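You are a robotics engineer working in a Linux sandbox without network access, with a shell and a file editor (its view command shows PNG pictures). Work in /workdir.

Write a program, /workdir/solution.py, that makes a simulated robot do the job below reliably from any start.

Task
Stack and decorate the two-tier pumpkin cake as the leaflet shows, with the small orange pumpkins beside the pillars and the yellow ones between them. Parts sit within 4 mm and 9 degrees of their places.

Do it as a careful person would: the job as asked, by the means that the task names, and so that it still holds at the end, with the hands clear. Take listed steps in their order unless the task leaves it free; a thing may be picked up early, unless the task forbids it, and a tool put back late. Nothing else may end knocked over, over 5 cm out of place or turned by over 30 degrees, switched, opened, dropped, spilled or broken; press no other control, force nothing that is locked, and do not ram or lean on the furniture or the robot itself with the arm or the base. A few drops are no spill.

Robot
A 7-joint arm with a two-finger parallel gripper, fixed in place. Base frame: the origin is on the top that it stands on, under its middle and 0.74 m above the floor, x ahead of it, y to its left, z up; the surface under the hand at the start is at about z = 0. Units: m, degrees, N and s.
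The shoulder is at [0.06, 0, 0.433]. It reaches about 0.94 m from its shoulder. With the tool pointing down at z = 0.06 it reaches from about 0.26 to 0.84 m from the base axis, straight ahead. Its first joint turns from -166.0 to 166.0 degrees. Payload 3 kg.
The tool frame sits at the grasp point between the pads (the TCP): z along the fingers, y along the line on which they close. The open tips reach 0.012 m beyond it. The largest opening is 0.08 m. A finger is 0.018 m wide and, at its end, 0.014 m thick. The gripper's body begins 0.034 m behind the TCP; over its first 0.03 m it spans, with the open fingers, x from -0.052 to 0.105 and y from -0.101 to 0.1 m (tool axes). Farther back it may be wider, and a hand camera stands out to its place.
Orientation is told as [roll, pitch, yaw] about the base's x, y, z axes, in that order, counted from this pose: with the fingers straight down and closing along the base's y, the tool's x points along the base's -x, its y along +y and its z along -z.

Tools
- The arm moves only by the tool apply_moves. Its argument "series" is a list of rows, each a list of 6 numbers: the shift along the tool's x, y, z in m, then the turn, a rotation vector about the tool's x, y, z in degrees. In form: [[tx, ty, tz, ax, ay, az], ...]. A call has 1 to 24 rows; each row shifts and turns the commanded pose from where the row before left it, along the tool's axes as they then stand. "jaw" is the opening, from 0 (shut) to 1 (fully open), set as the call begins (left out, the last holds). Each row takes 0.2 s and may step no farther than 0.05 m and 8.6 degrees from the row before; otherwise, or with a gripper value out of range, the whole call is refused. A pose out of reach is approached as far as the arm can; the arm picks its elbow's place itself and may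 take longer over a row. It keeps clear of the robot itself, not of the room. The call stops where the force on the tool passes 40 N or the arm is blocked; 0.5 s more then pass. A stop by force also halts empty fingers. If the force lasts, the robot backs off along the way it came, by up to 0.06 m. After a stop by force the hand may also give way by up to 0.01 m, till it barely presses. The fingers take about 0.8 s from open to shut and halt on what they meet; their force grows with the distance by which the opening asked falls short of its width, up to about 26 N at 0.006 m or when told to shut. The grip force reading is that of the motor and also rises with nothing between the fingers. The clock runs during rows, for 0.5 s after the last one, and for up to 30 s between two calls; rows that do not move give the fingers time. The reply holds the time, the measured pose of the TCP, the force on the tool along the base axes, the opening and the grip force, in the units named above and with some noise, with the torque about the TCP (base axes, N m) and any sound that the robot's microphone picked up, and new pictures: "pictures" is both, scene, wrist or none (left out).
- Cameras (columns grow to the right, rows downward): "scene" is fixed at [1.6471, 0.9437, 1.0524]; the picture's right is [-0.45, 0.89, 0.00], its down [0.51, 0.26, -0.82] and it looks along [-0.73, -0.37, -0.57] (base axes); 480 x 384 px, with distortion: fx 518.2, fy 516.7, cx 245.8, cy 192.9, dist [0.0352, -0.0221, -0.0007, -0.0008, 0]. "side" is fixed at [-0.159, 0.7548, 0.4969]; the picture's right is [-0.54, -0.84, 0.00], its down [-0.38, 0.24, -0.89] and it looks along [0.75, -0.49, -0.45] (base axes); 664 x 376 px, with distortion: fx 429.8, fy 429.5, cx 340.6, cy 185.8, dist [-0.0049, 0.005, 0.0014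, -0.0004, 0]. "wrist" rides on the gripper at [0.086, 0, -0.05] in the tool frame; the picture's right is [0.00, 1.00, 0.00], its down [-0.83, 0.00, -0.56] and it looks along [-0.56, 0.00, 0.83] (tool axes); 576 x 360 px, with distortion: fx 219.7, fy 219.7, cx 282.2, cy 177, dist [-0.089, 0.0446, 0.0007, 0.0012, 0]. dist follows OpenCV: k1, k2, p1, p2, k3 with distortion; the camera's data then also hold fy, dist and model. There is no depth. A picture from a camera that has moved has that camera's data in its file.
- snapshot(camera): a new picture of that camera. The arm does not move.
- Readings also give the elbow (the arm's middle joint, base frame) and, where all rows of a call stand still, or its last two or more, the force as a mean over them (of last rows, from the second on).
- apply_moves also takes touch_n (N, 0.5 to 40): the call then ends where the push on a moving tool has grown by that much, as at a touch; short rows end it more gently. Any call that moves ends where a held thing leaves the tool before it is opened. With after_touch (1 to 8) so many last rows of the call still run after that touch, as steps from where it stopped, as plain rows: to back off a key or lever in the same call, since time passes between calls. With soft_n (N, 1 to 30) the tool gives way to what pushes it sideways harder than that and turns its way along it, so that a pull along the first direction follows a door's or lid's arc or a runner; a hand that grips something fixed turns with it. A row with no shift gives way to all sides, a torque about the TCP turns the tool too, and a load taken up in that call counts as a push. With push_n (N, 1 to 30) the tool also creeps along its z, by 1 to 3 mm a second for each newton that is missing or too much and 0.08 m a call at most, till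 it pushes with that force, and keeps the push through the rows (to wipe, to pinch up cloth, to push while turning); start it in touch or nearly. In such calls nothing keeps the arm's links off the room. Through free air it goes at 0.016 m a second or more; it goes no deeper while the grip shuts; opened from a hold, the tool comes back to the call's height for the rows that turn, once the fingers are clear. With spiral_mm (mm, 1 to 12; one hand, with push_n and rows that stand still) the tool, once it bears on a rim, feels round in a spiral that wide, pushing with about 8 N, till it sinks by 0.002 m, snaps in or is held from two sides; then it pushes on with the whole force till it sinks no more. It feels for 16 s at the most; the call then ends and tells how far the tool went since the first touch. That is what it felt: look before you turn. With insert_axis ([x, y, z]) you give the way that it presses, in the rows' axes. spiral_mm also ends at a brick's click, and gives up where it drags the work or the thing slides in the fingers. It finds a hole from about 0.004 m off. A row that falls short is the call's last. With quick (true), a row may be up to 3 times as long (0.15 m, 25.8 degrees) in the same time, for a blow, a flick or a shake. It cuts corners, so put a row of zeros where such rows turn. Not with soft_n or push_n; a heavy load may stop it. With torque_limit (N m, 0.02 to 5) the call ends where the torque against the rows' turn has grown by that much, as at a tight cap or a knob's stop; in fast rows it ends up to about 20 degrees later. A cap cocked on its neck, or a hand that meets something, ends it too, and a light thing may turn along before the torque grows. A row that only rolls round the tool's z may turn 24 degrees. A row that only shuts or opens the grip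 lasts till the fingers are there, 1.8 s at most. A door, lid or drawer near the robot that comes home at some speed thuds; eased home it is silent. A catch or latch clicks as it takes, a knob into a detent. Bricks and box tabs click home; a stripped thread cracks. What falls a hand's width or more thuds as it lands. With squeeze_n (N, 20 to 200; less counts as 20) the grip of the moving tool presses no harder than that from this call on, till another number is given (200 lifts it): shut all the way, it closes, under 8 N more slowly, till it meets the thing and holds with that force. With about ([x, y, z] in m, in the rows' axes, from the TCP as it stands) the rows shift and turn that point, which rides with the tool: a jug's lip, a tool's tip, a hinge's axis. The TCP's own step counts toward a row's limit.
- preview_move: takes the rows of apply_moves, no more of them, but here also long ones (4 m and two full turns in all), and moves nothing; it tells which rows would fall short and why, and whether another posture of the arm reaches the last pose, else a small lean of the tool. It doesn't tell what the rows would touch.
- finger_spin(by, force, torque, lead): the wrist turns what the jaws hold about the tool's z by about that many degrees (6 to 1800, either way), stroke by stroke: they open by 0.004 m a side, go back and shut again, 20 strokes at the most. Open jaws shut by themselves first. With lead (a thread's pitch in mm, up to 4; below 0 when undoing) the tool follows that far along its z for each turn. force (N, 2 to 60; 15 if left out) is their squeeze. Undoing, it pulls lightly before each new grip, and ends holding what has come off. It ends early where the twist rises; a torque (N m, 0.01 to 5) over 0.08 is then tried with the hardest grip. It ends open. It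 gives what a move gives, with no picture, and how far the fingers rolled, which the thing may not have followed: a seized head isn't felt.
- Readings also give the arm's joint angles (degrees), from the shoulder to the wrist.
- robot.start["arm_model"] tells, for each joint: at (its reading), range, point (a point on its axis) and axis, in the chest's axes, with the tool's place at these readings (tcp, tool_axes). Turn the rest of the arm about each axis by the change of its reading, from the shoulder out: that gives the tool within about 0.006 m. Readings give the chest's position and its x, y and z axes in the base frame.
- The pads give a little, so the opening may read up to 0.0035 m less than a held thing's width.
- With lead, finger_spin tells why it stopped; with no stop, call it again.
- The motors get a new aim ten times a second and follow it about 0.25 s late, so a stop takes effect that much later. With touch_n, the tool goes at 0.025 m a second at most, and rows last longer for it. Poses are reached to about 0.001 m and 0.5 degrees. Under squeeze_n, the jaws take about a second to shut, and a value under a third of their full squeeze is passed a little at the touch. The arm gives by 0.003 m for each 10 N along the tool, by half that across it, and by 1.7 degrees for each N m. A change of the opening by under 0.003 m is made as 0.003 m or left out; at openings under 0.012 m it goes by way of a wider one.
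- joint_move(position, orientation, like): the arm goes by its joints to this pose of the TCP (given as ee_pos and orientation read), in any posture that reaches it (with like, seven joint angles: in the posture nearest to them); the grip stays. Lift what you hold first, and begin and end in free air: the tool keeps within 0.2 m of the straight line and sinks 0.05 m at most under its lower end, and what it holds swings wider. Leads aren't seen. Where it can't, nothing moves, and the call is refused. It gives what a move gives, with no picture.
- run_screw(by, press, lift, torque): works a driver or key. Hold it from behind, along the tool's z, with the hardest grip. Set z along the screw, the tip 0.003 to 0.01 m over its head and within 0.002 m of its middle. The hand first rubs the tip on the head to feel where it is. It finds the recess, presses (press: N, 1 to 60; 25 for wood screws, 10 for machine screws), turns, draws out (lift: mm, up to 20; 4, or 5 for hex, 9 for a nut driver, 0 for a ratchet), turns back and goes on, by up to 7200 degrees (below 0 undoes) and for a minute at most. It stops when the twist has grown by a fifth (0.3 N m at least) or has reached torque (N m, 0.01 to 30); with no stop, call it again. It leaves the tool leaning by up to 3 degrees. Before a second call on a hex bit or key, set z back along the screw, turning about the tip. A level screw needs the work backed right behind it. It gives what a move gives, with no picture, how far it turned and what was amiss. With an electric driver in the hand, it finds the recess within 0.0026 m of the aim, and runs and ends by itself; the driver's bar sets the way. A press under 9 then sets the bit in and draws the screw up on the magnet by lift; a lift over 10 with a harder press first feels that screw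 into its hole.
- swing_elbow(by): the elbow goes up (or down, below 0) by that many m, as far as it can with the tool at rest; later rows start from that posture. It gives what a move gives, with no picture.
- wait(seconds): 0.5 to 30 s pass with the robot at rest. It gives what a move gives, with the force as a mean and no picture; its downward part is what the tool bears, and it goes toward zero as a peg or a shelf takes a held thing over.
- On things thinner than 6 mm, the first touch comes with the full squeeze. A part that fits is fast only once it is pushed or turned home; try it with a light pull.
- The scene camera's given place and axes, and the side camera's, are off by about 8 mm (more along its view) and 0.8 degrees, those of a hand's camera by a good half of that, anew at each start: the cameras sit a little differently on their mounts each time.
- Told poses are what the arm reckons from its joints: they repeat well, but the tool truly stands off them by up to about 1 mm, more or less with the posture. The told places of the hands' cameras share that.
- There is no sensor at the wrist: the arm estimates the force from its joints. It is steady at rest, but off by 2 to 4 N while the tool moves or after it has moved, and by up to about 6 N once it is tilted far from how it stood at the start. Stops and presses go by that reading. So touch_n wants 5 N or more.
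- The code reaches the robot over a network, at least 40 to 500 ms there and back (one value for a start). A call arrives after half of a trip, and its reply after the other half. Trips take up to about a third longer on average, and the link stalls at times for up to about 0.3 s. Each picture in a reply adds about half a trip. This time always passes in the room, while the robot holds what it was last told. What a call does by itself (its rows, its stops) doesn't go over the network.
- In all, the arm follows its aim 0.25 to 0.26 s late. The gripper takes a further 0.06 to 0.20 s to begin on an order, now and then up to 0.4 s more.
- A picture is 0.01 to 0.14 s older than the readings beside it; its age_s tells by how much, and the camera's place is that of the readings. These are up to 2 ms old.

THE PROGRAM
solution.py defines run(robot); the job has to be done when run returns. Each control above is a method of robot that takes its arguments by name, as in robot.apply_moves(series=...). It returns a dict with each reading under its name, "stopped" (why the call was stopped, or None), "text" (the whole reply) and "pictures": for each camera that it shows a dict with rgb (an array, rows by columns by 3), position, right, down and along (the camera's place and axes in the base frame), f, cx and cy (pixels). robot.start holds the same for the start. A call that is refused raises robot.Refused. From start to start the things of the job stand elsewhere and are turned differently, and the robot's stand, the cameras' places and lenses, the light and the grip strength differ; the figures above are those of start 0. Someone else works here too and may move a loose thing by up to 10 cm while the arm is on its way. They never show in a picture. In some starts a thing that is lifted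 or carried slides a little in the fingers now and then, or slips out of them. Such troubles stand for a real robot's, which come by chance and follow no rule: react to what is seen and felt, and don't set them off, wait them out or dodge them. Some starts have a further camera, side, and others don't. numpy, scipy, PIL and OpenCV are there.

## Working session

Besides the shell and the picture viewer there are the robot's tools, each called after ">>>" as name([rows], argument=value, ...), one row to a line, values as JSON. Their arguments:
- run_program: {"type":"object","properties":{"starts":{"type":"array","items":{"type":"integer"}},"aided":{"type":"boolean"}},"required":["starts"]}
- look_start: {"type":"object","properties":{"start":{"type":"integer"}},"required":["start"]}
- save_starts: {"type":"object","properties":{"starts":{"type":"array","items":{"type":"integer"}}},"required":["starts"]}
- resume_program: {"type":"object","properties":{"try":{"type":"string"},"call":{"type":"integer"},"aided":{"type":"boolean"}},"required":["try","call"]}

Start 0 reads:
clock: 0.0
ee_pos: [0.5078, -0.0248, 0.2907]
orientation: [0.0, -0.1, 0.1]
contact_force: [0.0, 0.0, 0.0]
moment: [0.0, 0.0, 0.0]
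grip_width: 0.0799
grip_force: 0.0
joint angles: [-38.7, -4.4, 35.9, 146.4, 4.3, 37.2, -6.4]
elbow: [0.1231, 0.0113, 0.753]
chest position: [-0.0001, -0.0001, 0.433]
chest axes: [[1.0, 0.0, 0.0], [0.0, 1.0, 0.0], [0.0, 0.0, 1.0]]
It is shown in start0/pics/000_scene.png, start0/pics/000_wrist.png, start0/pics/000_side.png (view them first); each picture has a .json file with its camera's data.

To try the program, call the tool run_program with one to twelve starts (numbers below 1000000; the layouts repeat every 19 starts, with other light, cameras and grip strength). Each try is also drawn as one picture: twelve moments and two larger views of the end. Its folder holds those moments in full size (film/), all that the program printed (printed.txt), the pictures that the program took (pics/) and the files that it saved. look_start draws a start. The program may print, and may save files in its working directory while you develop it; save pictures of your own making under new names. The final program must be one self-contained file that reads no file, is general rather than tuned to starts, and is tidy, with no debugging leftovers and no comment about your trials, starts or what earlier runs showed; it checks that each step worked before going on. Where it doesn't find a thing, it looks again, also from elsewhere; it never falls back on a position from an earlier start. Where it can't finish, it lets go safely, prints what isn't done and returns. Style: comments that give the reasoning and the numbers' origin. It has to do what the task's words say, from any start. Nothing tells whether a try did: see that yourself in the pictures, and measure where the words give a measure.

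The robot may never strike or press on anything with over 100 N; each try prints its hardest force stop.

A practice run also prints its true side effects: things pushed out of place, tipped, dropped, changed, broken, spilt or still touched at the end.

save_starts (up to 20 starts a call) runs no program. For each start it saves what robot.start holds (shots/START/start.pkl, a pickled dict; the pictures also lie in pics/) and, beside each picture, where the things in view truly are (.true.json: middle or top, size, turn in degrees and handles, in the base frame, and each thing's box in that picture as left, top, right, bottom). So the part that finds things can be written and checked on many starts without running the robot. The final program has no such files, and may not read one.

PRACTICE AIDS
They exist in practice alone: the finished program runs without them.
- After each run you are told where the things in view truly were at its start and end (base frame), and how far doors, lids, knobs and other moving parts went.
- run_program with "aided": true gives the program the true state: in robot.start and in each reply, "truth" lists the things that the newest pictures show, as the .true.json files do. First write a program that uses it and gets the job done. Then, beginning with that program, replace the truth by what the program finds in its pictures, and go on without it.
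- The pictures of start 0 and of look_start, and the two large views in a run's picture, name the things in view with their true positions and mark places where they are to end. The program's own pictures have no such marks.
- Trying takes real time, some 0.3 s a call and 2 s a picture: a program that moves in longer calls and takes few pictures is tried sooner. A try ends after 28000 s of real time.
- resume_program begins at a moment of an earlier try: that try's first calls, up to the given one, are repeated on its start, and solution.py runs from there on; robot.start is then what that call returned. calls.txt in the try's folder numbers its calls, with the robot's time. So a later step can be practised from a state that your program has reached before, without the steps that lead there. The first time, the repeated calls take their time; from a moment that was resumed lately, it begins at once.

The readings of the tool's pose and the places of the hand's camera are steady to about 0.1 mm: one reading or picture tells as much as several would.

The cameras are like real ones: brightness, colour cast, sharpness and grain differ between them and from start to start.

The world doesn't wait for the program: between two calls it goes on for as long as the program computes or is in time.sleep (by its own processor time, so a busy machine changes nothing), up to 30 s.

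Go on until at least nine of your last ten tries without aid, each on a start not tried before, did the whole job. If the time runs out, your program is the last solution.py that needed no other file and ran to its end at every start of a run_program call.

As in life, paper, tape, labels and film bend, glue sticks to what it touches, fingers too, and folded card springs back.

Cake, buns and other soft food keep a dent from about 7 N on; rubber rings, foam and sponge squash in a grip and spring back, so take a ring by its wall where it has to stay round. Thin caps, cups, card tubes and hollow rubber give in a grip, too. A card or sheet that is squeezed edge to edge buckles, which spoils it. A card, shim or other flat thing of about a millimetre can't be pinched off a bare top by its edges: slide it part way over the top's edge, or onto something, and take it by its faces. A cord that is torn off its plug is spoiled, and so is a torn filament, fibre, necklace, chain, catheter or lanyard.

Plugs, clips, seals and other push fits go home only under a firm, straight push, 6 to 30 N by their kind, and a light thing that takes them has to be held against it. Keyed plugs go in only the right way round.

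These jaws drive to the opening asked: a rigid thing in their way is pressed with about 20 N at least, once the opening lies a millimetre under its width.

```bash
cd /workdir; ls -laR . | head -50; for f in start0/pics/*.json; do echo $f; cat $f; echo; done; nproc; free -g; python3 -c "import cv2, scipy, numpy, sys; print(cv2.__version__, scipy.__version__, numpy.__version__, sys.version)"
```

```text
.:
total 16
drwxr-xr-x  4 agent agent 4096 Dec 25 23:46 .
drwxr-xr-x 22 root  root  4096 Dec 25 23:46 ..
drwxr-xr-x  2 agent agent 4096 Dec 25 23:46 pics
drwxr-xr-x  3 agent agent 4096 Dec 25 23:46 start0

./pics:
total 8
drwxr-xr-x 2 agent agent 4096 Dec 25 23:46 .
drwxr-xr-x 4 agent agent 4096 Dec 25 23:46 ..

./start0:
total 12
drwxr-xr-x 3 agent agent 4096 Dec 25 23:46 .
drwxr-xr-x 4 agent agent 4096 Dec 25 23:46 ..
drwxr-xr-x 2 agent agent 4096 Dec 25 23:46 pics

./start0/pics:
total 980
drwxr-xr-x 2 agent agent   4096 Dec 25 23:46 .
drwxr-xr-x 3 agent agent   4096 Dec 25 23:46 ..
-rw-r--r-- 1 agent agent    277 Jan  1  1970 000_scene.json
-rw-r--r-- 1 agent agent 264642 Jan  1  1970 000_scene.png
-rw-r--r-- 1 agent agent    275 Jan  1  1970 000_side.json
-rw-r--r-- 1 agent agent 368621 Jan  1  1970 000_side.png
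-rw-r--r-- 1 agent agent    274 Jan  1  1970 000_wrist.json
-rw-r--r-- 1 agent agent 344359 Jan  1  1970 000_wrist.png
start0/pics/000_scene.json
{"position": [1.6471, 0.9437, 1.0524], "right": [-0.4522, 0.8919, 0.0], "down": [0.512, 0.2596, -0.8188], "along": [-0.7303, -0.3703, -0.5741], "f": 518.2, "cx": 245.8, "cy": 192.9, "fy": 516.7, "dist": [0.0352, -0.0221, -0.0007, -0.0008, 0], "model": "radial", "age_s": 0.135}
start0/pics/000_side.json
{"position": [-0.159, 0.7548, 0.4969], "right": [-0.5429, -0.8398, 0.0], "down": [-0.3762, 0.2432, -0.894], "along": [0.7508, -0.4854, -0.448], "f": 429.8, "cx": 340.6, "cy": 185.8, "fy": 429.5, "dist": [-0.0049, 0.005, 0.0014, -0.0004, 0], "model": "radial", "age_s": 0.107}
start0/pics/000_wrist.json
{"position": [0.4208, -0.0258, 0.3406], "right": [-0.0021, 1.0, -0.0009], "down": [0.8263, 0.0023, 0.5632], "along": [0.5632, 0.0004, -0.8263], "f": 219.7, "cx": 282.2, "cy": 177.0, "fy": 219.7, "dist": [-0.089, 0.0446, 0.0007, 0.0012, 0], "model": "radial", "age_s": 0.118}
2
               total        used        free      shared  buff/cache   available
Mem:               3           0           3           0           0           3
Swap:              0           0           0
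4.12.0 1.16.1 2.3.5 3.13.15 (main, Aug  5 2026, 12:25:43) [GCC 15.3.0]
```

View /workdir/start0/pics/000_scene.png

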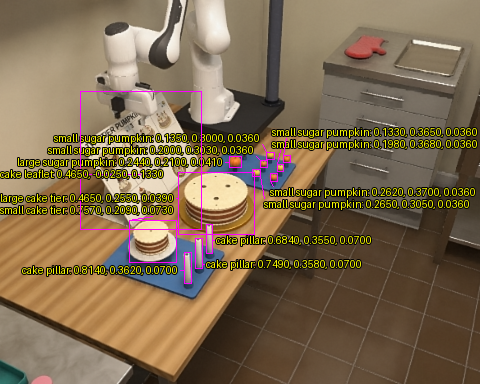

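View /workdir/start0/pics/000_wrist.png

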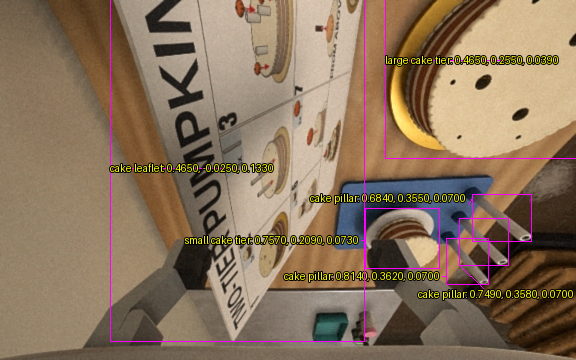

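View /workdir/start0/pics/000_side.png

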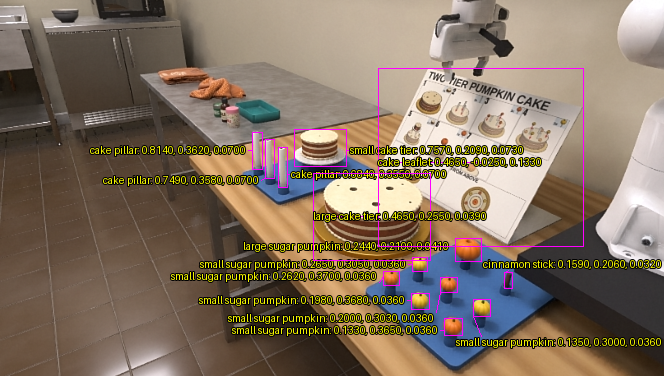

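>>> save_starts(starts=[0,1,2,3,4,5,6,7,8,9,10,11,12,13,14,15,16,17,18])

```text
shots/0: start.pkl, pics/000_scene.true.json, pics/000_wrist.true.json, pics/000_side.true.json
shots/1: start.pkl, pics/000_scene.true.json, pics/000_wrist.true.json, pics/000_side.true.json
shots/2: start.pkl, pics/000_scene.true.json, pics/000_wrist.true.json, pics/000_side.true.json
shots/3: start.pkl, pics/000_scene.true.json, pics/000_wrist.true.json, pics/000_side.true.json
shots/4: start.pkl, pics/000_scene.true.json, pics/000_wrist.true.json, pics/000_side.true.json
shots/5: start.pkl, pics/000_scene.true.json, pics/000_wrist.true.json, pics/000_side.true.json
shots/6: start.pkl, pics/000_scene.true.json, pics/000_wrist.true.json, pics/000_side.true.json
shots/7: start.pkl, pics/000_scene.true.json, pics/000_wrist.true.json, pics/000_side.true.json
shots/8: start.pkl, pics/000_scene.true.json, pics/000_wrist.true.json, pics/000_side.true.json
shots/9: start.pkl, pics/000_scene.true.json, pics/000_wrist.true.json, pics/000_side.true.json
shots/10: start.pkl, pics/000_scene.true.json, pics/000_wrist.true.json, pics/000_side.true.json
shots/11: start.pkl, pics/000_scene.true.json, pics/000_wrist.true.json, pics/000_side.true.json
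shots/12: start.pkl, pics/000_scene.true.json, pics/000_wrist.true.json, pics/000_side.true.json
shots/13: start.pkl, pics/000_scene.true.json, pics/000_wrist.true.json, pics/000_side.true.json
shots/14: start.pkl, pics/000_scene.true.json, pics/000_wrist.true.json, pics/000_side.true.json
shots/15: start.pkl, pics/000_scene.true.json, pics/000_wrist.true.json, pics/000_side.true.json
shots/16: start.pkl, pics/000_scene.true.json, pics/000_wrist.true.json, pics/000_side.true.json
shots/17: start.pkl, pics/000_scene.true.json, pics/000_wrist.true.json, pics/000_side.true.json
shots/18: start.pkl, pics/000_scene.true.json, pics/000_wrist.true.json, pics/000_side.true.json
```

```bash
cd /workdir; ls -R shots/0 shots/1 shots/2 shots/3; cat shots/0/pics/000_side.true.json; echo; python3 -c "
import pickle
d=pickle.load(open('shots/0/start.pkl','rb'))
for k,v in d.items():
    if k=='pictures':
        for c,p in v.items():
            print(c,{a:(b if a!='rgb' else b.shape) for a,b in p.items()})
    else: print(k,':',v)
"
```

```text
shots/0:
pics
start.pkl

shots/0/pics:
000_scene.json
000_scene.png
000_scene.true.json
000_side.json
000_side.png
000_side.true.json
000_wrist.json
000_wrist.png
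000_wrist.true.json

shots/1:
pics
start.pkl

shots/1/pics:
000_scene.json
000_scene.png
000_scene.true.json
000_side.json
000_side.png
000_side.true.json
000_wrist.json
000_wrist.png
000_wrist.true.json

shots/2:
pics
start.pkl

shots/2/pics:
000_scene.json
000_scene.png
000_scene.true.json
000_side.json
000_side.png
000_side.true.json
000_wrist.json
000_wrist.png
000_wrist.true.json

shots/3:
pics
start.pkl

shots/3/pics:
000_scene.json
000_scene.png
000_scene.true.json
000_side.json
000_side.png
000_side.true.json
000_wrist.json
000_wrist.png
000_wrist.true.json
{"time_s": 0.0, "things": [{"name": "cake pillar", "centre": [0.684, 0.355, 0.07], "size": [0.016, 0.016, 0.115], "yaw": -177.0, "tilt": 0, "foot_top_z": [0.012, 0.127], "box": [278, 147, 287, 187]}, {"name": "cake pillar", "centre": [0.749, 0.358, 0.07], "size": [0.016, 0.016, 0.115], "yaw": -177.0, "tilt": 0, "foot_top_z": [0.012, 0.127], "box": [265, 139, 274, 178]}, {"name": "cake pillar", "centre": [0.814, 0.362, 0.07], "size": [0.016, 0.016, 0.115], "yaw": -177.0, "tilt": 0, "foot_top_z": [0.012, 0.127], "box": [252, 132, 262, 169]}, {"name": "small sugar pumpkin", "centre": [0.262, 0.37, 0.036], "size": [0.025, 0.025, 0.044], "yaw": -178.0, "tilt": 0, "foot_top_z": [0.014, 0.058], "box": [383, 271, 399, 285]}, {"name": "small sugar pumpkin", "centre": [0.198, 0.368, 0.036], "size": [0.025, 0.025, 0.044], "yaw": -178.0, "tilt": 0, "foot_top_z": [0.014, 0.058], "box": [411, 293, 429, 309]}, {"name": "small sugar pumpkin", "centre": [0.2, 0.303, 0.036], "size": [0.025, 0.025, 0.044], "yaw": -178.0, "tilt": 0, "foot_top_z": [0.014, 0.058], "box": [440, 277, 457, 292]}, {"name": "small sugar pumpkin", "centre": [0.265, 0.305, 0.036], "size": [0.025, 0.025, 0.044], "yaw": -178.0, "tilt": 0, "foot_top_z": [0.014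, 0.058], "box": [412, 257, 427, 271]}, {"name": "small sugar pumpkin", "centre": [0.133, 0.365, 0.036], "size": [0.025, 0.025, 0.044], "yaw": -178.0, "tilt": 0, "foot_top_z": [0.014, 0.058], "box": [444, 318, 462, 335]}, {"name": "small sugar pumpkin", "centre": [0.135, 0.3, 0.036], "size": [0.025, 0.025, 0.044], "yaw": -178.0, "tilt": 0, "foot_top_z": [0.014, 0.058], "box": [473, 299, 490, 316]}, {"name": "small cake tier", "centre": [0.757, 0.209, 0.073], "size": [0.136, 0.136, 0.066], "yaw": -177.0, "tilt": 0, "foot_top_z": [0.04, 0.106], "box": [294, 129, 346, 166]}, {"name": "large sugar pumpkin", "centre": [0.244, 0.21, 0.041], "size": [0.044, 0.044, 0.054], "yaw": -178.0, "tilt": 0, "foot_top_z": [0.014, 0.068], "box": [455, 238, 481, 261]}, {"name": "cinnamon stick", "centre": [0.159, 0.206, 0.032], "size": [0.008, 0.008, 0.04], "yaw": -178.0, "tilt": 0, "foot_top_z": [0.012, 0.052], "box": [504, 272, 512, 288]}, {"name": "cake leaflet", "centre": [0.465, -0.025, 0.133], "size": [0.42, 0.193, 0.265], "yaw": 180.0, "tilt": 0, "foot_top_z": [0.0, 0.265], "box": [378, 68, 583, 246]}, {"name": "large cake tier", "centre": [0.465, 0.255, 0.039], "size": [0.25, 0.25, 0.078], "yaw": -180.0, "tilt": 0, "foot_top_z": [0.0, 0.078], "box": [313, 173, 430, 260]}]}
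stopped : None
text : clock: 0.0
ee_pos: [0.5078, -0.0248, 0.2907]
orientation: [0.0, -0.1, 0.1]
contact_force: [0.0, 0.0, 0.0]
moment: [0.0, 0.0, 0.0]
grip_width: 0.0799
grip_force: 0.0
joint angles: [-38.7, -4.4, 35.9, 146.4, 4.3, 37.2, -6.4]
elbow: [0.1231, 0.0113, 0.753]
chest position: [-0.0001, -0.0001, 0.433]
chest axes: [[1.0, 0.0, 0.0], [0.0, 1.0, 0.0], [0.0, 0.0, 1.0]]
clock : 0.0
ee_pos : [0.5078, -0.0248, 0.2907]
orientation : [0.0, -0.1, 0.1]
contact_force : [0.0, 0.0, 0.0]
moment : [0.0, 0.0, 0.0]
grip_width : 0.0799
grip_force : 0.0
joint angles : [-38.7, -4.4, 35.9, 146.4, 4.3, 37.2, -6.4]
elbow : [0.1231, 0.0113, 0.753]
chest position : [-0.0001, -0.0001, 0.433]
chest axes : [[1.0, 0.0, 0.0], [0.0, 1.0, 0.0], [0.0, 0.0, 1.0]]
scene {'position': array([1.6471, 0.9437, 1.0524]), 'right': array([-0.4522,  0.8919,  0.    ]), 'down': array([ 0.512 ,  0.2596, -0.8188]), 'along': array([-0.7303, -0.3703, -0.5741]), 'f': 518.2, 'cx': 245.8, 'cy': 192.9, 'fy': 516.7, 'dist': array([ 0.0352, -0.0221, -0.0007, -0.0008,  0.    ]), 'model': 'radial', 'age_s': 0.135, 'rgb': (384, 480, 3)}
wrist {'position': array([ 0.4208, -0.0258,  0.3406]), 'right': array([-2.1e-03,  1.0e+00, -9.0e-04]), 'down': array([0.8263, 0.0023, 0.5632]), 'along': array([ 5.632e-01,  4.000e-04, -8.263e-01]), 'f': 219.7, 'cx': 282.2, 'cy': 177.0, 'fy': 219.7, 'dist': array([-0.089 ,  0.0446,  0.0007,  0.0012,  0.    ]), 'model': 'radial', 'age_s': 0.118, 'rgb': (360, 576, 3)}
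side {'position': array([-0.159 ,  0.7548,  0.4969]), 'right': array([-0.5429, -0.8398,  0.    ]), 'down': array([-0.3762,  0.2432, -0.894 ]), 'along': array([ 0.7508, -0.4854, -0.448 ]), 'f': 429.8, 'cx': 340.6, 'cy': 185.8, 'fy': 429.5, 'dist': array([-0.0049,  0.005 ,  0.0014, -0.0004,  0.    ]), 'model': 'radial', 'age_s': 0.107, 'rgb': (376, 664, 3)}
arm_model : {'at': [-38.68, -4.44, 35.89, 146.41, 4.28, 37.21, -6.38], 'range': [[-164.0, 164.0], [-99.0, 99.0], [-164.0, 164.0], [6.0, 174.0], [-164.0, 164.0], [-33.0, 179.0], [-209.0, 119.0]], 'point': [[0.06, 0.0, 0.0], [0.06, 0.0, 0.0], [0.0409, 0.0153, 0.3151], [0.1231, 0.0114, 0.3203], [0.42, -0.0151, 0.0645], [0.42, -0.0151, 0.0645], [0.5076, -0.0248, -0.0424]], 'axis': [[0.0, 0.0, 1.0], [0.625, 0.7806, 0.0], [-0.0605, 0.0484, 0.997], [0.05, 0.9977, -0.0454], [0.6019, -0.0664, -0.7958], [0.1094, 0.994, -0.0002], [0.0011, -0.0003, -1.0]], 'slides': [False, False, False, False, False, False, False], 'tcp': [0.5077, -0.0248, -0.1424], 'tool_axes': [[-1.0, -0.0017, -0.0011], [-0.0017, 1.0, -0.0003], [0.0011, -0.0003, -1.0]]}
```

>>> look_start(start=1)

```text
clock: 0.0
ee_pos: [0.4035, -0.2232, 0.3134]
orientation: [0.0, 0.1, 0.1]
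contact_force: [0.0, 0.0, 0.0]
moment: [0.0, 0.0, 0.0]
grip_width: 0.0801
grip_force: 0.1
joint angles: [-32.2, -12.8, -0.9, 152.5, -0.4, 40.4, -32.8]
elbow: [0.0681, -0.006, 0.7588]
chest position: [-0.0001, 0.0003, 0.4331]
chest axes: [[1.0, 0.0004, 0.0], [-0.0004, 1.0, 0.0], [0.0, 0.0, 1.0]]
pictures: runs/002_start1/pics/000_scene.png, runs/002_start1/pics/000_wrist.png, runs/002_start1/pics/000_side.png
```

```bash
cd /workdir; python3 -c "
import json,pickle
for s in range(19):
    d=pickle.load(open(f'shots/{s}/start.pkl','rb'))
    print('--',s,d['ee_pos'],d['orientation'],list(d['pictures']), d['joint angles'], d['chest position'])
    th={}
    for c in d['pictures']:
        for t in json.load(open(f'shots/{s}/pics/000_{c}.true.json'))['things']:
            th[(t['name'],tuple(t['centre']))]=t
    for k in sorted(th):
        t=th[k]
        if t['name']=='small sugar pumpkin': continue
        print('   ',t['name'],t['centre'],t['size'],t['yaw'],t['foot_top_z'])
    print('    small',[th[k]['centre'][:2] for k in sorted(th) if k[0]=='small sugar pumpkin'])
"
```

```text
-- 0 [0.5078, -0.0248, 0.2907] [0.0, -0.1, 0.1] ['scene', 'wrist', 'side'] [-38.7, -4.4, 35.9, 146.4, 4.3, 37.2, -6.4] [-0.0001, -0.0001, 0.433]
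    cake leaflet [0.465, -0.025, 0.133] [0.42, 0.193, 0.265] 180.0 [0.0, 0.265]
    cake pillar [0.684, 0.355, 0.07] [0.016, 0.016, 0.115] -177.0 [0.012, 0.127]
    cake pillar [0.749, 0.358, 0.07] [0.016, 0.016, 0.115] -177.0 [0.012, 0.127]
    cake pillar [0.814, 0.362, 0.07] [0.016, 0.016, 0.115] -177.0 [0.012, 0.127]
    cinnamon stick [0.159, 0.206, 0.032] [0.008, 0.008, 0.04] -178.0 [0.012, 0.052]
    large cake tier [0.465, 0.255, 0.039] [0.25, 0.25, 0.078] -180.0 [0.0, 0.078]
    large sugar pumpkin [0.244, 0.21, 0.041] [0.044, 0.044, 0.054] -178.0 [0.014, 0.068]
    small cake tier [0.757, 0.209, 0.073] [0.136, 0.136, 0.066] -177.0 [0.04, 0.106]
    small [[0.133, 0.365], [0.135, 0.3], [0.198, 0.368], [0.2, 0.303], [0.262, 0.37], [0.265, 0.305]]
-- 1 [0.4035, -0.2232, 0.3134] [0.0, 0.1, 0.1] ['scene', 'wrist', 'side'] [-32.2, -12.8, -0.9, 152.5, -0.4, 40.4, -32.8] [-0.0001, 0.0003, 0.4331]
    cake leaflet [0.275, -0.379, 0.133] [0.42, 0.193, 0.265] 134.0 [0.0, 0.265]
    cake pillar [0.724, -0.263, 0.07] [0.016, 0.016, 0.115] 140.0 [0.012, 0.127]
    cake pillar [0.773, -0.305, 0.07] [0.016, 0.016, 0.115] 140.0 [0.012, 0.127]
    cake pillar [0.823, -0.348, 0.07] [0.016, 0.016, 0.115] 140.0 [0.012, 0.127]
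    cinnamon stick [0.235, 0.028, 0.032] [0.008, 0.008, 0.04] 138.0 [0.012, 0.052]
    decoration board [0.302, 0.035, 0.017] [0.2, 0.28, 0.034] 138.0 [0.0, 0.034]
    large cake tier [0.474, -0.184, 0.039] [0.25, 0.25, 0.078] 135.0 [0.0, 0.078]
    large sugar pumpkin [0.297, -0.029, 0.041] [0.044, 0.044, 0.054] 138.0 [0.014, 0.068]
    small cake tier [0.676, -0.42, 0.073] [0.136, 0.136, 0.066] 140.0 [0.04, 0.106]
    small [[0.284, 0.112], [0.328, 0.16], [0.332, 0.068], [0.376, 0.116], [0.38, 0.024], [0.424, 0.072]]
-- 2 [0.4602, -0.0049, 0.3286] [0.0, 0.0, 0.0] ['scene', 'wrist', 'side'] [-7.2, -16.6, 6.7, 153.3, 2.8, 43.2, -2.8] [0.0002, 0.0, 0.4331]
    cake leaflet [0.403, -0.033, 0.133] [0.42, 0.193, 0.265] 173.0 [0.0, 0.265]
    cake pillar [0.682, 0.393, 0.07] [0.016, 0.016, 0.115] 175.0 [0.012, 0.127]
    cake pillar [0.747, 0.386, 0.07] [0.016, 0.016, 0.115] 175.0 [0.012, 0.127]
    cake pillar [0.812, 0.38, 0.07] [0.016, 0.016, 0.115] 175.0 [0.012, 0.127]
    cinnamon stick [0.134, 0.228, 0.032] [0.008, 0.008, 0.04] -177.0 [0.012, 0.052]
    large cake tier [0.465, 0.255, 0.039] [0.25, 0.25, 0.078] -180.0 [0.0, 0.078]
    large sugar pumpkin [0.218, 0.233, 0.041] [0.044, 0.044, 0.054] -177.0 [0.014, 0.068]
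    small cake tier [0.733, 0.237, 0.073] [0.136, 0.136, 0.066] 175.0 [0.04, 0.106]
    small [[0.104, 0.386], [0.108, 0.322], [0.169, 0.39], [0.173, 0.325], [0.234, 0.394], [0.238, 0.329]]
-- 3 [0.4807, 0.2869, 0.2751] [0.0, 0.0, 0.0] ['scene', 'wrist', 'side'] [33.8, 7.2, 0.5, 135.2, -0.1, 37.6, 34.4] [0.0001, 0.0001, 0.433]
    cake leaflet [0.487, -0.025, 0.133] [0.42, 0.193, 0.265] -176.0 [0.0, 0.265]
    cake pillar [0.659, 0.374, 0.07] [0.016, 0.016, 0.115] -175.0 [0.012, 0.127]
    cake pillar [0.724, 0.38, 0.07] [0.016, 0.016, 0.115] -175.0 [0.012, 0.127]
    cake pillar [0.789, 0.385, 0.07] [0.016, 0.016, 0.115] -175.0 [0.012, 0.127]
    cinnamon stick [0.164, 0.206, 0.032] [0.008, 0.008, 0.04] -170.0 [0.012, 0.052]
    decoration board [0.199, 0.263, 0.017] [0.2, 0.28, 0.034] -170.0 [0.0, 0.034]
    large cake tier [0.465, 0.255, 0.039] [0.25, 0.25, 0.078] -180.0 [0.0, 0.078]
    large sugar pumpkin [0.247, 0.22, 0.041] [0.044, 0.044, 0.054] -170.0 [0.014, 0.068]
    small cake tier [0.736, 0.23, 0.073] [0.136, 0.136, 0.066] -175.0 [0.04, 0.106]
    tier board [0.733, 0.265, 0.026] [0.2, 0.3, 0.052] -175.0 [0.0, 0.052]
    small [[0.116, 0.36], [0.127, 0.296], [0.18, 0.371], [0.191, 0.307], [0.244, 0.382], [0.255, 0.318]]
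-- 4 [0.3443, 0.4222, 0.3168] [0.0, -0.1, 0.0] ['scene', 'wrist', 'side'] [55.9, 2.5, 0.1, 133.9, -0.1, 43.5, 56.1] [0.0, 0.0, 0.433]
    cake pillar [0.699, 0.398, 0.07] [0.016, 0.016, 0.115] 180.0 [0.012, 0.127]
    cake pillar [0.764, 0.398, 0.07] [0.016, 0.016, 0.115] 180.0 [0.012, 0.127]
    cake pillar [0.829, 0.397, 0.07] [0.016, 0.016, 0.115] 180.0 [0.012, 0.127]
    cinnamon stick [0.145, 0.227, 0.032] [0.008, 0.008, 0.04] 177.0 [0.012, 0.052]
    decoration board [0.192, 0.274, 0.017] [0.2, 0.28, 0.034] 177.0 [0.0, 0.034]
    large cake tier [0.465, 0.255, 0.039] [0.25, 0.25, 0.078] -180.0 [0.0, 0.078]
    large sugar pumpkin [0.23, 0.223, 0.041] [0.044, 0.044, 0.054] 177.0 [0.014, 0.068]
    small cake tier [0.763, 0.248, 0.073] [0.136, 0.136, 0.066] 180.0 [0.04, 0.106]
    small [[0.129, 0.322], [0.132, 0.387], [0.194, 0.319], [0.197, 0.384], [0.259, 0.316], [0.262, 0.381]]
-- 5 [0.2898, 0.4676, 0.2751] [0.0, 0.0, 0.2] ['scene', 'wrist', 'side'] [63.6, 8.9, 0.3, 132.8, -0.1, 38.3, 63.7] [-0.0, -0.0, 0.4331]
    cake pillar [0.706, 0.359, 0.07] [0.016, 0.016, 0.115] -179.0 [0.012, 0.127]
    cake pillar [0.771, 0.36, 0.07] [0.016, 0.016, 0.115] -179.0 [0.012, 0.127]
    cake pillar [0.836, 0.362, 0.07] [0.016, 0.016, 0.115] -179.0 [0.012, 0.127]
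    cinnamon stick [0.145, 0.241, 0.032] [0.008, 0.008, 0.04] -168.0 [0.012, 0.052]
    decoration board [0.179, 0.299, 0.017] [0.2, 0.28, 0.034] -168.0 [0.0, 0.034]
    large cake tier [0.465, 0.255, 0.039] [0.25, 0.25, 0.078] 180.0 [0.0, 0.078]
    large sugar pumpkin [0.228, 0.258, 0.041] [0.044, 0.044, 0.054] -168.0 [0.014, 0.068]
    small cake tier [0.775, 0.211, 0.073] [0.136, 0.136, 0.066] -179.0 [0.04, 0.106]
    small [[0.093, 0.394], [0.106, 0.33], [0.157, 0.407], [0.17, 0.343], [0.221, 0.42], [0.234, 0.356]]
-- 6 [0.4085, -0.0393, 0.3549] [0.0, 0.0, 0.0] ['scene', 'wrist', 'side'] [-7.4, -29.3, 1.1, 159.8, 0.7, 49.5, -7.0] [-0.0, 0.0001, 0.433]
    cake leaflet [0.462, -0.028, 0.133] [0.42, 0.193, 0.265] 179.0 [0.0, 0.265]
    cake pillar [0.676, 0.378, 0.07] [0.016, 0.016, 0.115] -177.0 [0.012, 0.127]
    cake pillar [0.741, 0.381, 0.07] [0.016, 0.016, 0.115] -177.0 [0.012, 0.127]
    cake pillar [0.805, 0.385, 0.07] [0.016, 0.016, 0.115] -177.0 [0.012, 0.127]
    cinnamon stick [0.163, 0.223, 0.032] [0.008, 0.008, 0.04] -174.0 [0.012, 0.052]
    large cake tier [0.465, 0.255, 0.039] [0.25, 0.25, 0.078] -180.0 [0.0, 0.078]
    large sugar pumpkin [0.248, 0.232, 0.041] [0.044, 0.044, 0.054] -174.0 [0.014, 0.068]
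    small cake tier [0.749, 0.232, 0.073] [0.136, 0.136, 0.066] -177.0 [0.04, 0.106]
    small [[0.126, 0.38], [0.133, 0.315], [0.19, 0.387], [0.197, 0.322], [0.255, 0.394], [0.262, 0.33]]
-- 7 [0.4659, 0.1053, 0.332] [0.0, 0.1, 0.0] ['scene', 'wrist', 'side'] [12.3, -13.5, 2.3, 149.8, 0.8, 43.8, 14.0] [-0.0001, -0.0, 0.433]
    cake leaflet [0.436, -0.031, 0.133] [0.42, 0.193, 0.265] -174.0 [0.0, 0.265]
    cake pillar [0.664, 0.368, 0.07] [0.016, 0.016, 0.115] -169.0 [0.012, 0.127]
    cake pillar [0.728, 0.381, 0.07] [0.016, 0.016, 0.115] -169.0 [0.012, 0.127]
    cake pillar [0.791, 0.394, 0.07] [0.016, 0.016, 0.115] -169.0 [0.012, 0.127]
    cinnamon stick [0.147, 0.222, 0.032] [0.008, 0.008, 0.04] -164.0 [0.012, 0.052]
    large cake tier [0.465, 0.255, 0.039] [0.25, 0.25, 0.078] -180.0 [0.0, 0.078]
    large sugar pumpkin [0.228, 0.246, 0.041] [0.044, 0.044, 0.054] -164.0 [0.014, 0.068]
    small cake tier [0.757, 0.234, 0.073] [0.136, 0.136, 0.066] -169.0 [0.04, 0.106]
    small [[0.083, 0.37], [0.101, 0.307], [0.145, 0.388], [0.163, 0.326], [0.207, 0.406], [0.226, 0.344]]
-- 8 [0.4274, 0.3617, 0.33] [0.0, 0.0, 0.0] ['scene', 'wrist', 'side'] [44.2, 2.2, 0.3, 132.0, 0.0, 45.8, 44.6] [-0.0001, 0.0, 0.433]
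    cake pillar [0.686, 0.39, 0.07] [0.016, 0.016, 0.115] 174.0 [0.012, 0.127]
    cake pillar [0.75, 0.383, 0.07] [0.016, 0.016, 0.115] 174.0 [0.012, 0.127]
    cake pillar [0.815, 0.376, 0.07] [0.016, 0.016, 0.115] 174.0 [0.012, 0.127]
    cinnamon stick [0.128, 0.255, 0.032] [0.008, 0.008, 0.04] 172.0 [0.012, 0.052]
    decoration board [0.179, 0.299, 0.017] [0.2, 0.28, 0.034] 172.0 [0.0, 0.034]
    large cake tier [0.465, 0.255, 0.039] [0.25, 0.25, 0.078] -180.0 [0.0, 0.078]
    large sugar pumpkin [0.212, 0.244, 0.041] [0.044, 0.044, 0.054] 172.0 [0.014, 0.068]
    small cake tier [0.734, 0.234, 0.073] [0.136, 0.136, 0.066] 174.0 [0.04, 0.106]
    small [[0.121, 0.352], [0.13, 0.416], [0.185, 0.343], [0.194, 0.408], [0.249, 0.334], [0.258, 0.399]]
-- 9 [0.4515, 0.2418, 0.3756] [0.0, 0.1, 0.0] ['scene', 'wrist', 'side'] [28.1, -10.9, 3.6, 139.7, 0.9, 51.3, 31.0] [-0.0002, 0.0002, 0.4331]
    cake pillar [0.726, -0.249, 0.07] [0.016, 0.016, 0.115] 131.0 [0.012, 0.127]
    cake pillar [0.769, -0.297, 0.07] [0.016, 0.016, 0.115] 131.0 [0.012, 0.127]
    cake pillar [0.812, -0.346, 0.07] [0.016, 0.016, 0.115] 131.0 [0.012, 0.127]
    cinnamon stick [0.23, 0.031, 0.032] [0.008, 0.008, 0.04] 138.0 [0.012, 0.052]
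    decoration board [0.297, 0.037, 0.017] [0.2, 0.28, 0.034] 138.0 [0.0, 0.034]
    large sugar pumpkin [0.293, -0.026, 0.041] [0.044, 0.044, 0.054] 138.0 [0.014, 0.068]
    small cake tier [0.657, -0.397, 0.073] [0.136, 0.136, 0.066] 131.0 [0.04, 0.106]
    small [[0.279, 0.115], [0.323, 0.163], [0.327, 0.071], [0.371, 0.119], [0.375, 0.027], [0.419, 0.075]]
-- 10 [0.3857, 0.3829, 0.3263] [0.0, 0.0, 0.0] ['scene', 'wrist', 'side'] [49.4, 0.6, 0.2, 134.7, 0.0, 44.7, 49.6] [-0.0001, -0.0001, 0.4329]
    cake pillar [0.707, 0.389, 0.07] [0.016, 0.016, 0.115] 168.0 [0.012, 0.127]
    cake pillar [0.77, 0.376, 0.07] [0.016, 0.016, 0.115] 168.0 [0.012, 0.127]
    cake pillar [0.834, 0.363, 0.07] [0.016, 0.016, 0.115] 168.0 [0.012, 0.127]
    cinnamon stick [0.15, 0.242, 0.032] [0.008, 0.008, 0.04] -170.0 [0.012, 0.052]
    decoration board [0.186, 0.299, 0.017] [0.2, 0.28, 0.034] -170.0 [0.0, 0.034]
    large cake tier [0.465, 0.255, 0.039] [0.25, 0.25, 0.078] -180.0 [0.0, 0.078]
    large sugar pumpkin [0.234, 0.257, 0.041] [0.044, 0.044, 0.054] -170.0 [0.014, 0.068]
    small cake tier [0.74, 0.229, 0.073] [0.136, 0.136, 0.066] 168.0 [0.04, 0.106]
    small [[0.103, 0.396], [0.114, 0.332], [0.167, 0.407], [0.178, 0.343], [0.231, 0.419], [0.242, 0.355]]
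-- 11 [0.4301, 0.2253, 0.371] [0.1, 0.0, -0.1] ['scene', 'wrist', 'side'] [29.2, -15.2, 2.1, 144.8, 0.8, 50.3, 30.8] [-0.0, 0.0002, 0.433]
    cake leaflet [0.449, -0.026, 0.133] [0.42, 0.193, 0.265] 178.0 [0.0, 0.265]
    cake pillar [0.687, 0.38, 0.07] [0.016, 0.016, 0.115] -169.0 [0.012, 0.127]
    cake pillar [0.751, 0.393, 0.07] [0.016, 0.016, 0.115] -169.0 [0.012, 0.127]
    cake pillar [0.814, 0.406, 0.07] [0.016, 0.016, 0.115] -169.0 [0.012, 0.127]
    cinnamon stick [0.13, 0.23, 0.032] [0.008, 0.008, 0.04] -174.0 [0.012, 0.052]
    large cake tier [0.465, 0.255, 0.039] [0.25, 0.25, 0.078] -180.0 [0.0, 0.078]
    large sugar pumpkin [0.215, 0.239, 0.041] [0.044, 0.044, 0.054] -174.0 [0.014, 0.068]
    small cake tier [0.781, 0.246, 0.073] [0.136, 0.136, 0.066] -169.0 [0.04, 0.106]
    small [[0.093, 0.387], [0.1, 0.322], [0.158, 0.394], [0.165, 0.329], [0.223, 0.401], [0.23, 0.336]]
-- 12 [0.4566, -0.0029, 0.3407] [0.0, 0.0, 0.0] ['scene', 'wrist', 'side'] [-0.3, -18.7, -0.1, 153.3, 0.0, 45.3, -0.4] [0.0002, 0.0001, 0.4331]
    cake leaflet [0.483, -0.079, 0.133] [0.42, 0.193, 0.265] 178.0 [0.0, 0.265]
    cake pillar [0.702, 0.316, 0.07] [0.016, 0.016, 0.115] 179.0 [0.012, 0.127]
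    cake pillar [0.767, 0.315, 0.07] [0.016, 0.016, 0.115] 179.0 [0.012, 0.127]
    cake pillar [0.832, 0.315, 0.07] [0.016, 0.016, 0.115] 179.0 [0.012, 0.127]
    cinnamon stick [0.16, 0.203, 0.032] [0.008, 0.008, 0.04] -178.0 [0.012, 0.052]
    large cake tier [0.465, 0.205, 0.039] [0.25, 0.25, 0.078] -180.0 [0.0, 0.078]
    large sugar pumpkin [0.245, 0.206, 0.041] [0.044, 0.044, 0.054] -178.0 [0.014, 0.068]
    small cake tier [0.766, 0.165, 0.073] [0.136, 0.136, 0.066] 179.0 [0.04, 0.106]
    small [[0.134, 0.362], [0.137, 0.297], [0.199, 0.364], [0.202, 0.299], [0.264, 0.366], [0.267, 0.302]]
-- 13 [0.4364, 0.3504, 0.3215] [0.0, 0.0, 0.0] ['scene', 'wrist', 'side'] [42.7, 2.9, 0.3, 132.6, 0.0, 44.5, 43.0] [0.0001, 0.0001, 0.4329]
    cake leaflet [0.473, -0.028, 0.133] [0.42, 0.193, 0.265] 180.0 [0.0, 0.265]
    cake pillar [0.664, 0.392, 0.07] [0.016, 0.016, 0.115] 176.0 [0.012, 0.127]
    cake pillar [0.728, 0.387, 0.07] [0.016, 0.016, 0.115] 176.0 [0.012, 0.127]
    cake pillar [0.793, 0.382, 0.07] [0.016, 0.016, 0.115] 176.0 [0.012, 0.127]
    cinnamon stick [0.136, 0.24, 0.032] [0.008, 0.008, 0.04] 175.0 [0.012, 0.052]
    decoration board [0.185, 0.287, 0.017] [0.2, 0.28, 0.034] 175.0 [0.0, 0.034]
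    large cake tier [0.465, 0.255, 0.039] [0.25, 0.25, 0.078] -180.0 [0.0, 0.078]
    large sugar pumpkin [0.221, 0.233, 0.041] [0.044, 0.044, 0.054] 175.0 [0.014, 0.068]
    small cake tier [0.717, 0.237, 0.073] [0.136, 0.136, 0.066] 176.0 [0.04, 0.106]
    tier board [0.719, 0.272, 0.026] [0.2, 0.3, 0.052] 176.0 [0.0, 0.052]
    small [[0.124, 0.337], [0.129, 0.402], [0.189, 0.331], [0.194, 0.396], [0.253, 0.326], [0.259, 0.391]]
-- 14 [0.2133, 0.4358, 0.2964] [0.0, 0.0, 0.0] ['scene', 'wrist', 'side'] [68.8, -2.3, 1.8, 143.7, 0.1, 38.6, 70.5] [0.0001, -0.0, 0.4331]
    cake pillar [0.699, 0.346, 0.07] [0.016, 0.016, 0.115] -156.0 [0.012, 0.127]
    cake pillar [0.758, 0.373, 0.07] [0.016, 0.016, 0.115] -156.0 [0.012, 0.127]
    cake pillar [0.817, 0.4, 0.07] [0.016, 0.016, 0.115] -156.0 [0.012, 0.127]
    cinnamon stick [0.123, 0.22, 0.032] [0.008, 0.008, 0.04] -179.0 [0.012, 0.052]
    decoration board [0.168, 0.27, 0.017] [0.2, 0.28, 0.034] -179.0 [0.0, 0.034]
    large cake tier [0.465, 0.255, 0.039] [0.25, 0.25, 0.078] -180.0 [0.0, 0.078]
    large sugar pumpkin [0.208, 0.221, 0.041] [0.044, 0.044, 0.054] -179.0 [0.014, 0.068]
    small cake tier [0.82, 0.237, 0.073] [0.136, 0.136, 0.066] -156.0 [0.04, 0.106]
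    small [[0.101, 0.379], [0.102, 0.314], [0.166, 0.38], [0.167, 0.315], [0.231, 0.382], [0.232, 0.317]]
-- 15 [0.4661, 0.1072, 0.3027] [0.0, 0.0, 0.0] ['scene', 'wrist', 'side'] [13.1, -9.7, 1.7, 151.1, 0.5, 38.6, 14.5] [-0.0001, -0.0001, 0.4328]
    cake leaflet [0.435, -0.077, 0.133] [0.42, 0.193, 0.265] 178.0 [0.0, 0.265]
    cake pillar [0.698, 0.315, 0.07] [0.016, 0.016, 0.115] -166.0 [0.012, 0.127]
    cake pillar [0.762, 0.331, 0.07] [0.016, 0.016, 0.115] -166.0 [0.012, 0.127]
    cake pillar [0.825, 0.347, 0.07] [0.016, 0.016, 0.115] -166.0 [0.012, 0.127]
    cinnamon stick [0.149, 0.209, 0.032] [0.008, 0.008, 0.04] -178.0 [0.012, 0.052]
    decoration board [0.193, 0.26, 0.017] [0.2, 0.28, 0.034] -178.0 [0.0, 0.034]
    large cake tier [0.465, 0.205, 0.039] [0.25, 0.25, 0.078] -180.0 [0.0, 0.078]
    large sugar pumpkin [0.234, 0.212, 0.041] [0.044, 0.044, 0.054] -178.0 [0.014, 0.068]
    small cake tier [0.798, 0.186, 0.073] [0.136, 0.136, 0.066] -166.0 [0.04, 0.106]
    tier board [0.79, 0.22, 0.026] [0.2, 0.3, 0.052] -166.0 [0.0, 0.052]
    small [[0.124, 0.368], [0.126, 0.303], [0.189, 0.37], [0.191, 0.305], [0.254, 0.372], [0.256, 0.307]]
-- 16 [0.3477, 0.2869, 0.3152] [0.0, 0.0, 0.0] ['scene', 'wrist', 'side'] [43.5, -13.7, 1.5, 153.0, 0.5, 40.7, 44.5] [-0.0, -0.0001, 0.4329]
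    cake leaflet [0.437, -0.025, 0.133] [0.42, 0.193, 0.265] 178.0 [0.0, 0.265]
    cake pillar [0.676, 0.384, 0.07] [0.016, 0.016, 0.115] -175.0 [0.012, 0.127]
    cake pillar [0.741, 0.389, 0.07] [0.016, 0.016, 0.115] -175.0 [0.012, 0.127]
    cake pillar [0.806, 0.394, 0.07] [0.016, 0.016, 0.115] -175.0 [0.012, 0.127]
    cinnamon stick [0.162, 0.202, 0.032] [0.008, 0.008, 0.04] -177.0 [0.012, 0.052]
    decoration board [0.205, 0.255, 0.017] [0.2, 0.28, 0.034] -177.0 [0.0, 0.034]
    large cake tier [0.465, 0.255, 0.039] [0.25, 0.25, 0.078] -180.0 [0.0, 0.078]
    large sugar pumpkin [0.247, 0.207, 0.041] [0.044, 0.044, 0.054] -177.0 [0.014, 0.068]
    small cake tier [0.753, 0.24, 0.073] [0.136, 0.136, 0.066] -175.0 [0.04, 0.106]
    small [[0.135, 0.361], [0.138, 0.296], [0.199, 0.364], [0.203, 0.299], [0.264, 0.368], [0.268, 0.303]]
-- 17 [0.5032, -0.0239, 0.3709] [0.0, 0.0, 0.0] ['scene', 'wrist', 'side'] [-0.5, -13.3, -2.5, 143.0, -0.8, 50.3, -2.5] [-0.0002, 0.0, 0.4329]
    cake leaflet [0.417, -0.075, 0.133] [0.42, 0.193, 0.265] -175.0 [0.0, 0.265]
    cake pillar [0.708, 0.326, 0.07] [0.016, 0.016, 0.115] -165.0 [0.012, 0.127]
    cake pillar [0.771, 0.343, 0.07] [0.016, 0.016, 0.115] -165.0 [0.012, 0.127]
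    cake pillar [0.833, 0.36, 0.07] [0.016, 0.016, 0.115] -165.0 [0.012, 0.127]
    cinnamon stick [0.153, 0.179, 0.032] [0.008, 0.008, 0.04] 179.0 [0.012, 0.052]
    large cake tier [0.465, 0.205, 0.039] [0.25, 0.25, 0.078] -180.0 [0.0, 0.078]
    large sugar pumpkin [0.238, 0.177, 0.041] [0.044, 0.044, 0.054] 179.0 [0.014, 0.068]
    small cake tier [0.81, 0.198, 0.073] [0.136, 0.136, 0.066] -165.0 [0.04, 0.106]
    small [[0.135, 0.274], [0.136, 0.339], [0.2, 0.273], [0.201, 0.338], [0.265, 0.271], [0.266, 0.336]]
-- 18 [0.4824, -0.0571, 0.2839] [-0.1, -0.1, 0.0] ['scene', 'wrist', 'side'] [-44.3, -7.7, 37.6, 150.6, 7.9, 35.7, -13.5] [-0.0, -0.0, 0.4328]
    cake leaflet [0.488, -0.028, 0.133] [0.42, 0.193, 0.265] 179.0 [0.0, 0.265]
    cake pillar [0.692, 0.386, 0.07] [0.016, 0.016, 0.115] -179.0 [0.012, 0.127]
    cake pillar [0.757, 0.387, 0.07] [0.016, 0.016, 0.115] -179.0 [0.012, 0.127]
    cake pillar [0.822, 0.388, 0.07] [0.016, 0.016, 0.115] -179.0 [0.012, 0.127]
    cinnamon stick [0.137, 0.244, 0.032] [0.008, 0.008, 0.04] 175.0 [0.012, 0.052]
    large cake tier [0.465, 0.255, 0.039] [0.25, 0.25, 0.078] -180.0 [0.0, 0.078]
    large sugar pumpkin [0.222, 0.236, 0.041] [0.044, 0.044, 0.054] 175.0 [0.014, 0.068]
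    small cake tier [0.759, 0.237, 0.073] [0.136, 0.136, 0.066] -179.0 [0.04, 0.106]
    small [[0.126, 0.34], [0.132, 0.405], [0.191, 0.334], [0.197, 0.399], [0.256, 0.328], [0.262, 0.393]]
```

```bash
cd /workdir; mkdir -p dev; python3 -c "
import cv2,numpy as np
for c,n in (('scene',4),('side',3),('wrist',4)):
    ims=[cv2.imread(f'shots/{s}/pics/000_{c}.png') for s in range(19)]
    print(c,set(i.shape for i in ims))
    h,w=ims[0].shape[:2]
    ims=[cv2.resize(i,(w,h)) for i in ims]
    for s,i in enumerate(ims): cv2.putText(i,str(s),(5,25),0,0.9,(0,255,0),2)
    while len(ims)%n: ims.append(ims[0]*0)
    cv2.imwrite(f'dev/all_{c}.png',np.vstack([np.hstack(ims[i:i+n]) for i in range(0,len(ims),n)]))
"
```

```text
scene {(384, 480, 3)}
side {(376, 664, 3)}
wrist {(360, 576, 3)}
```

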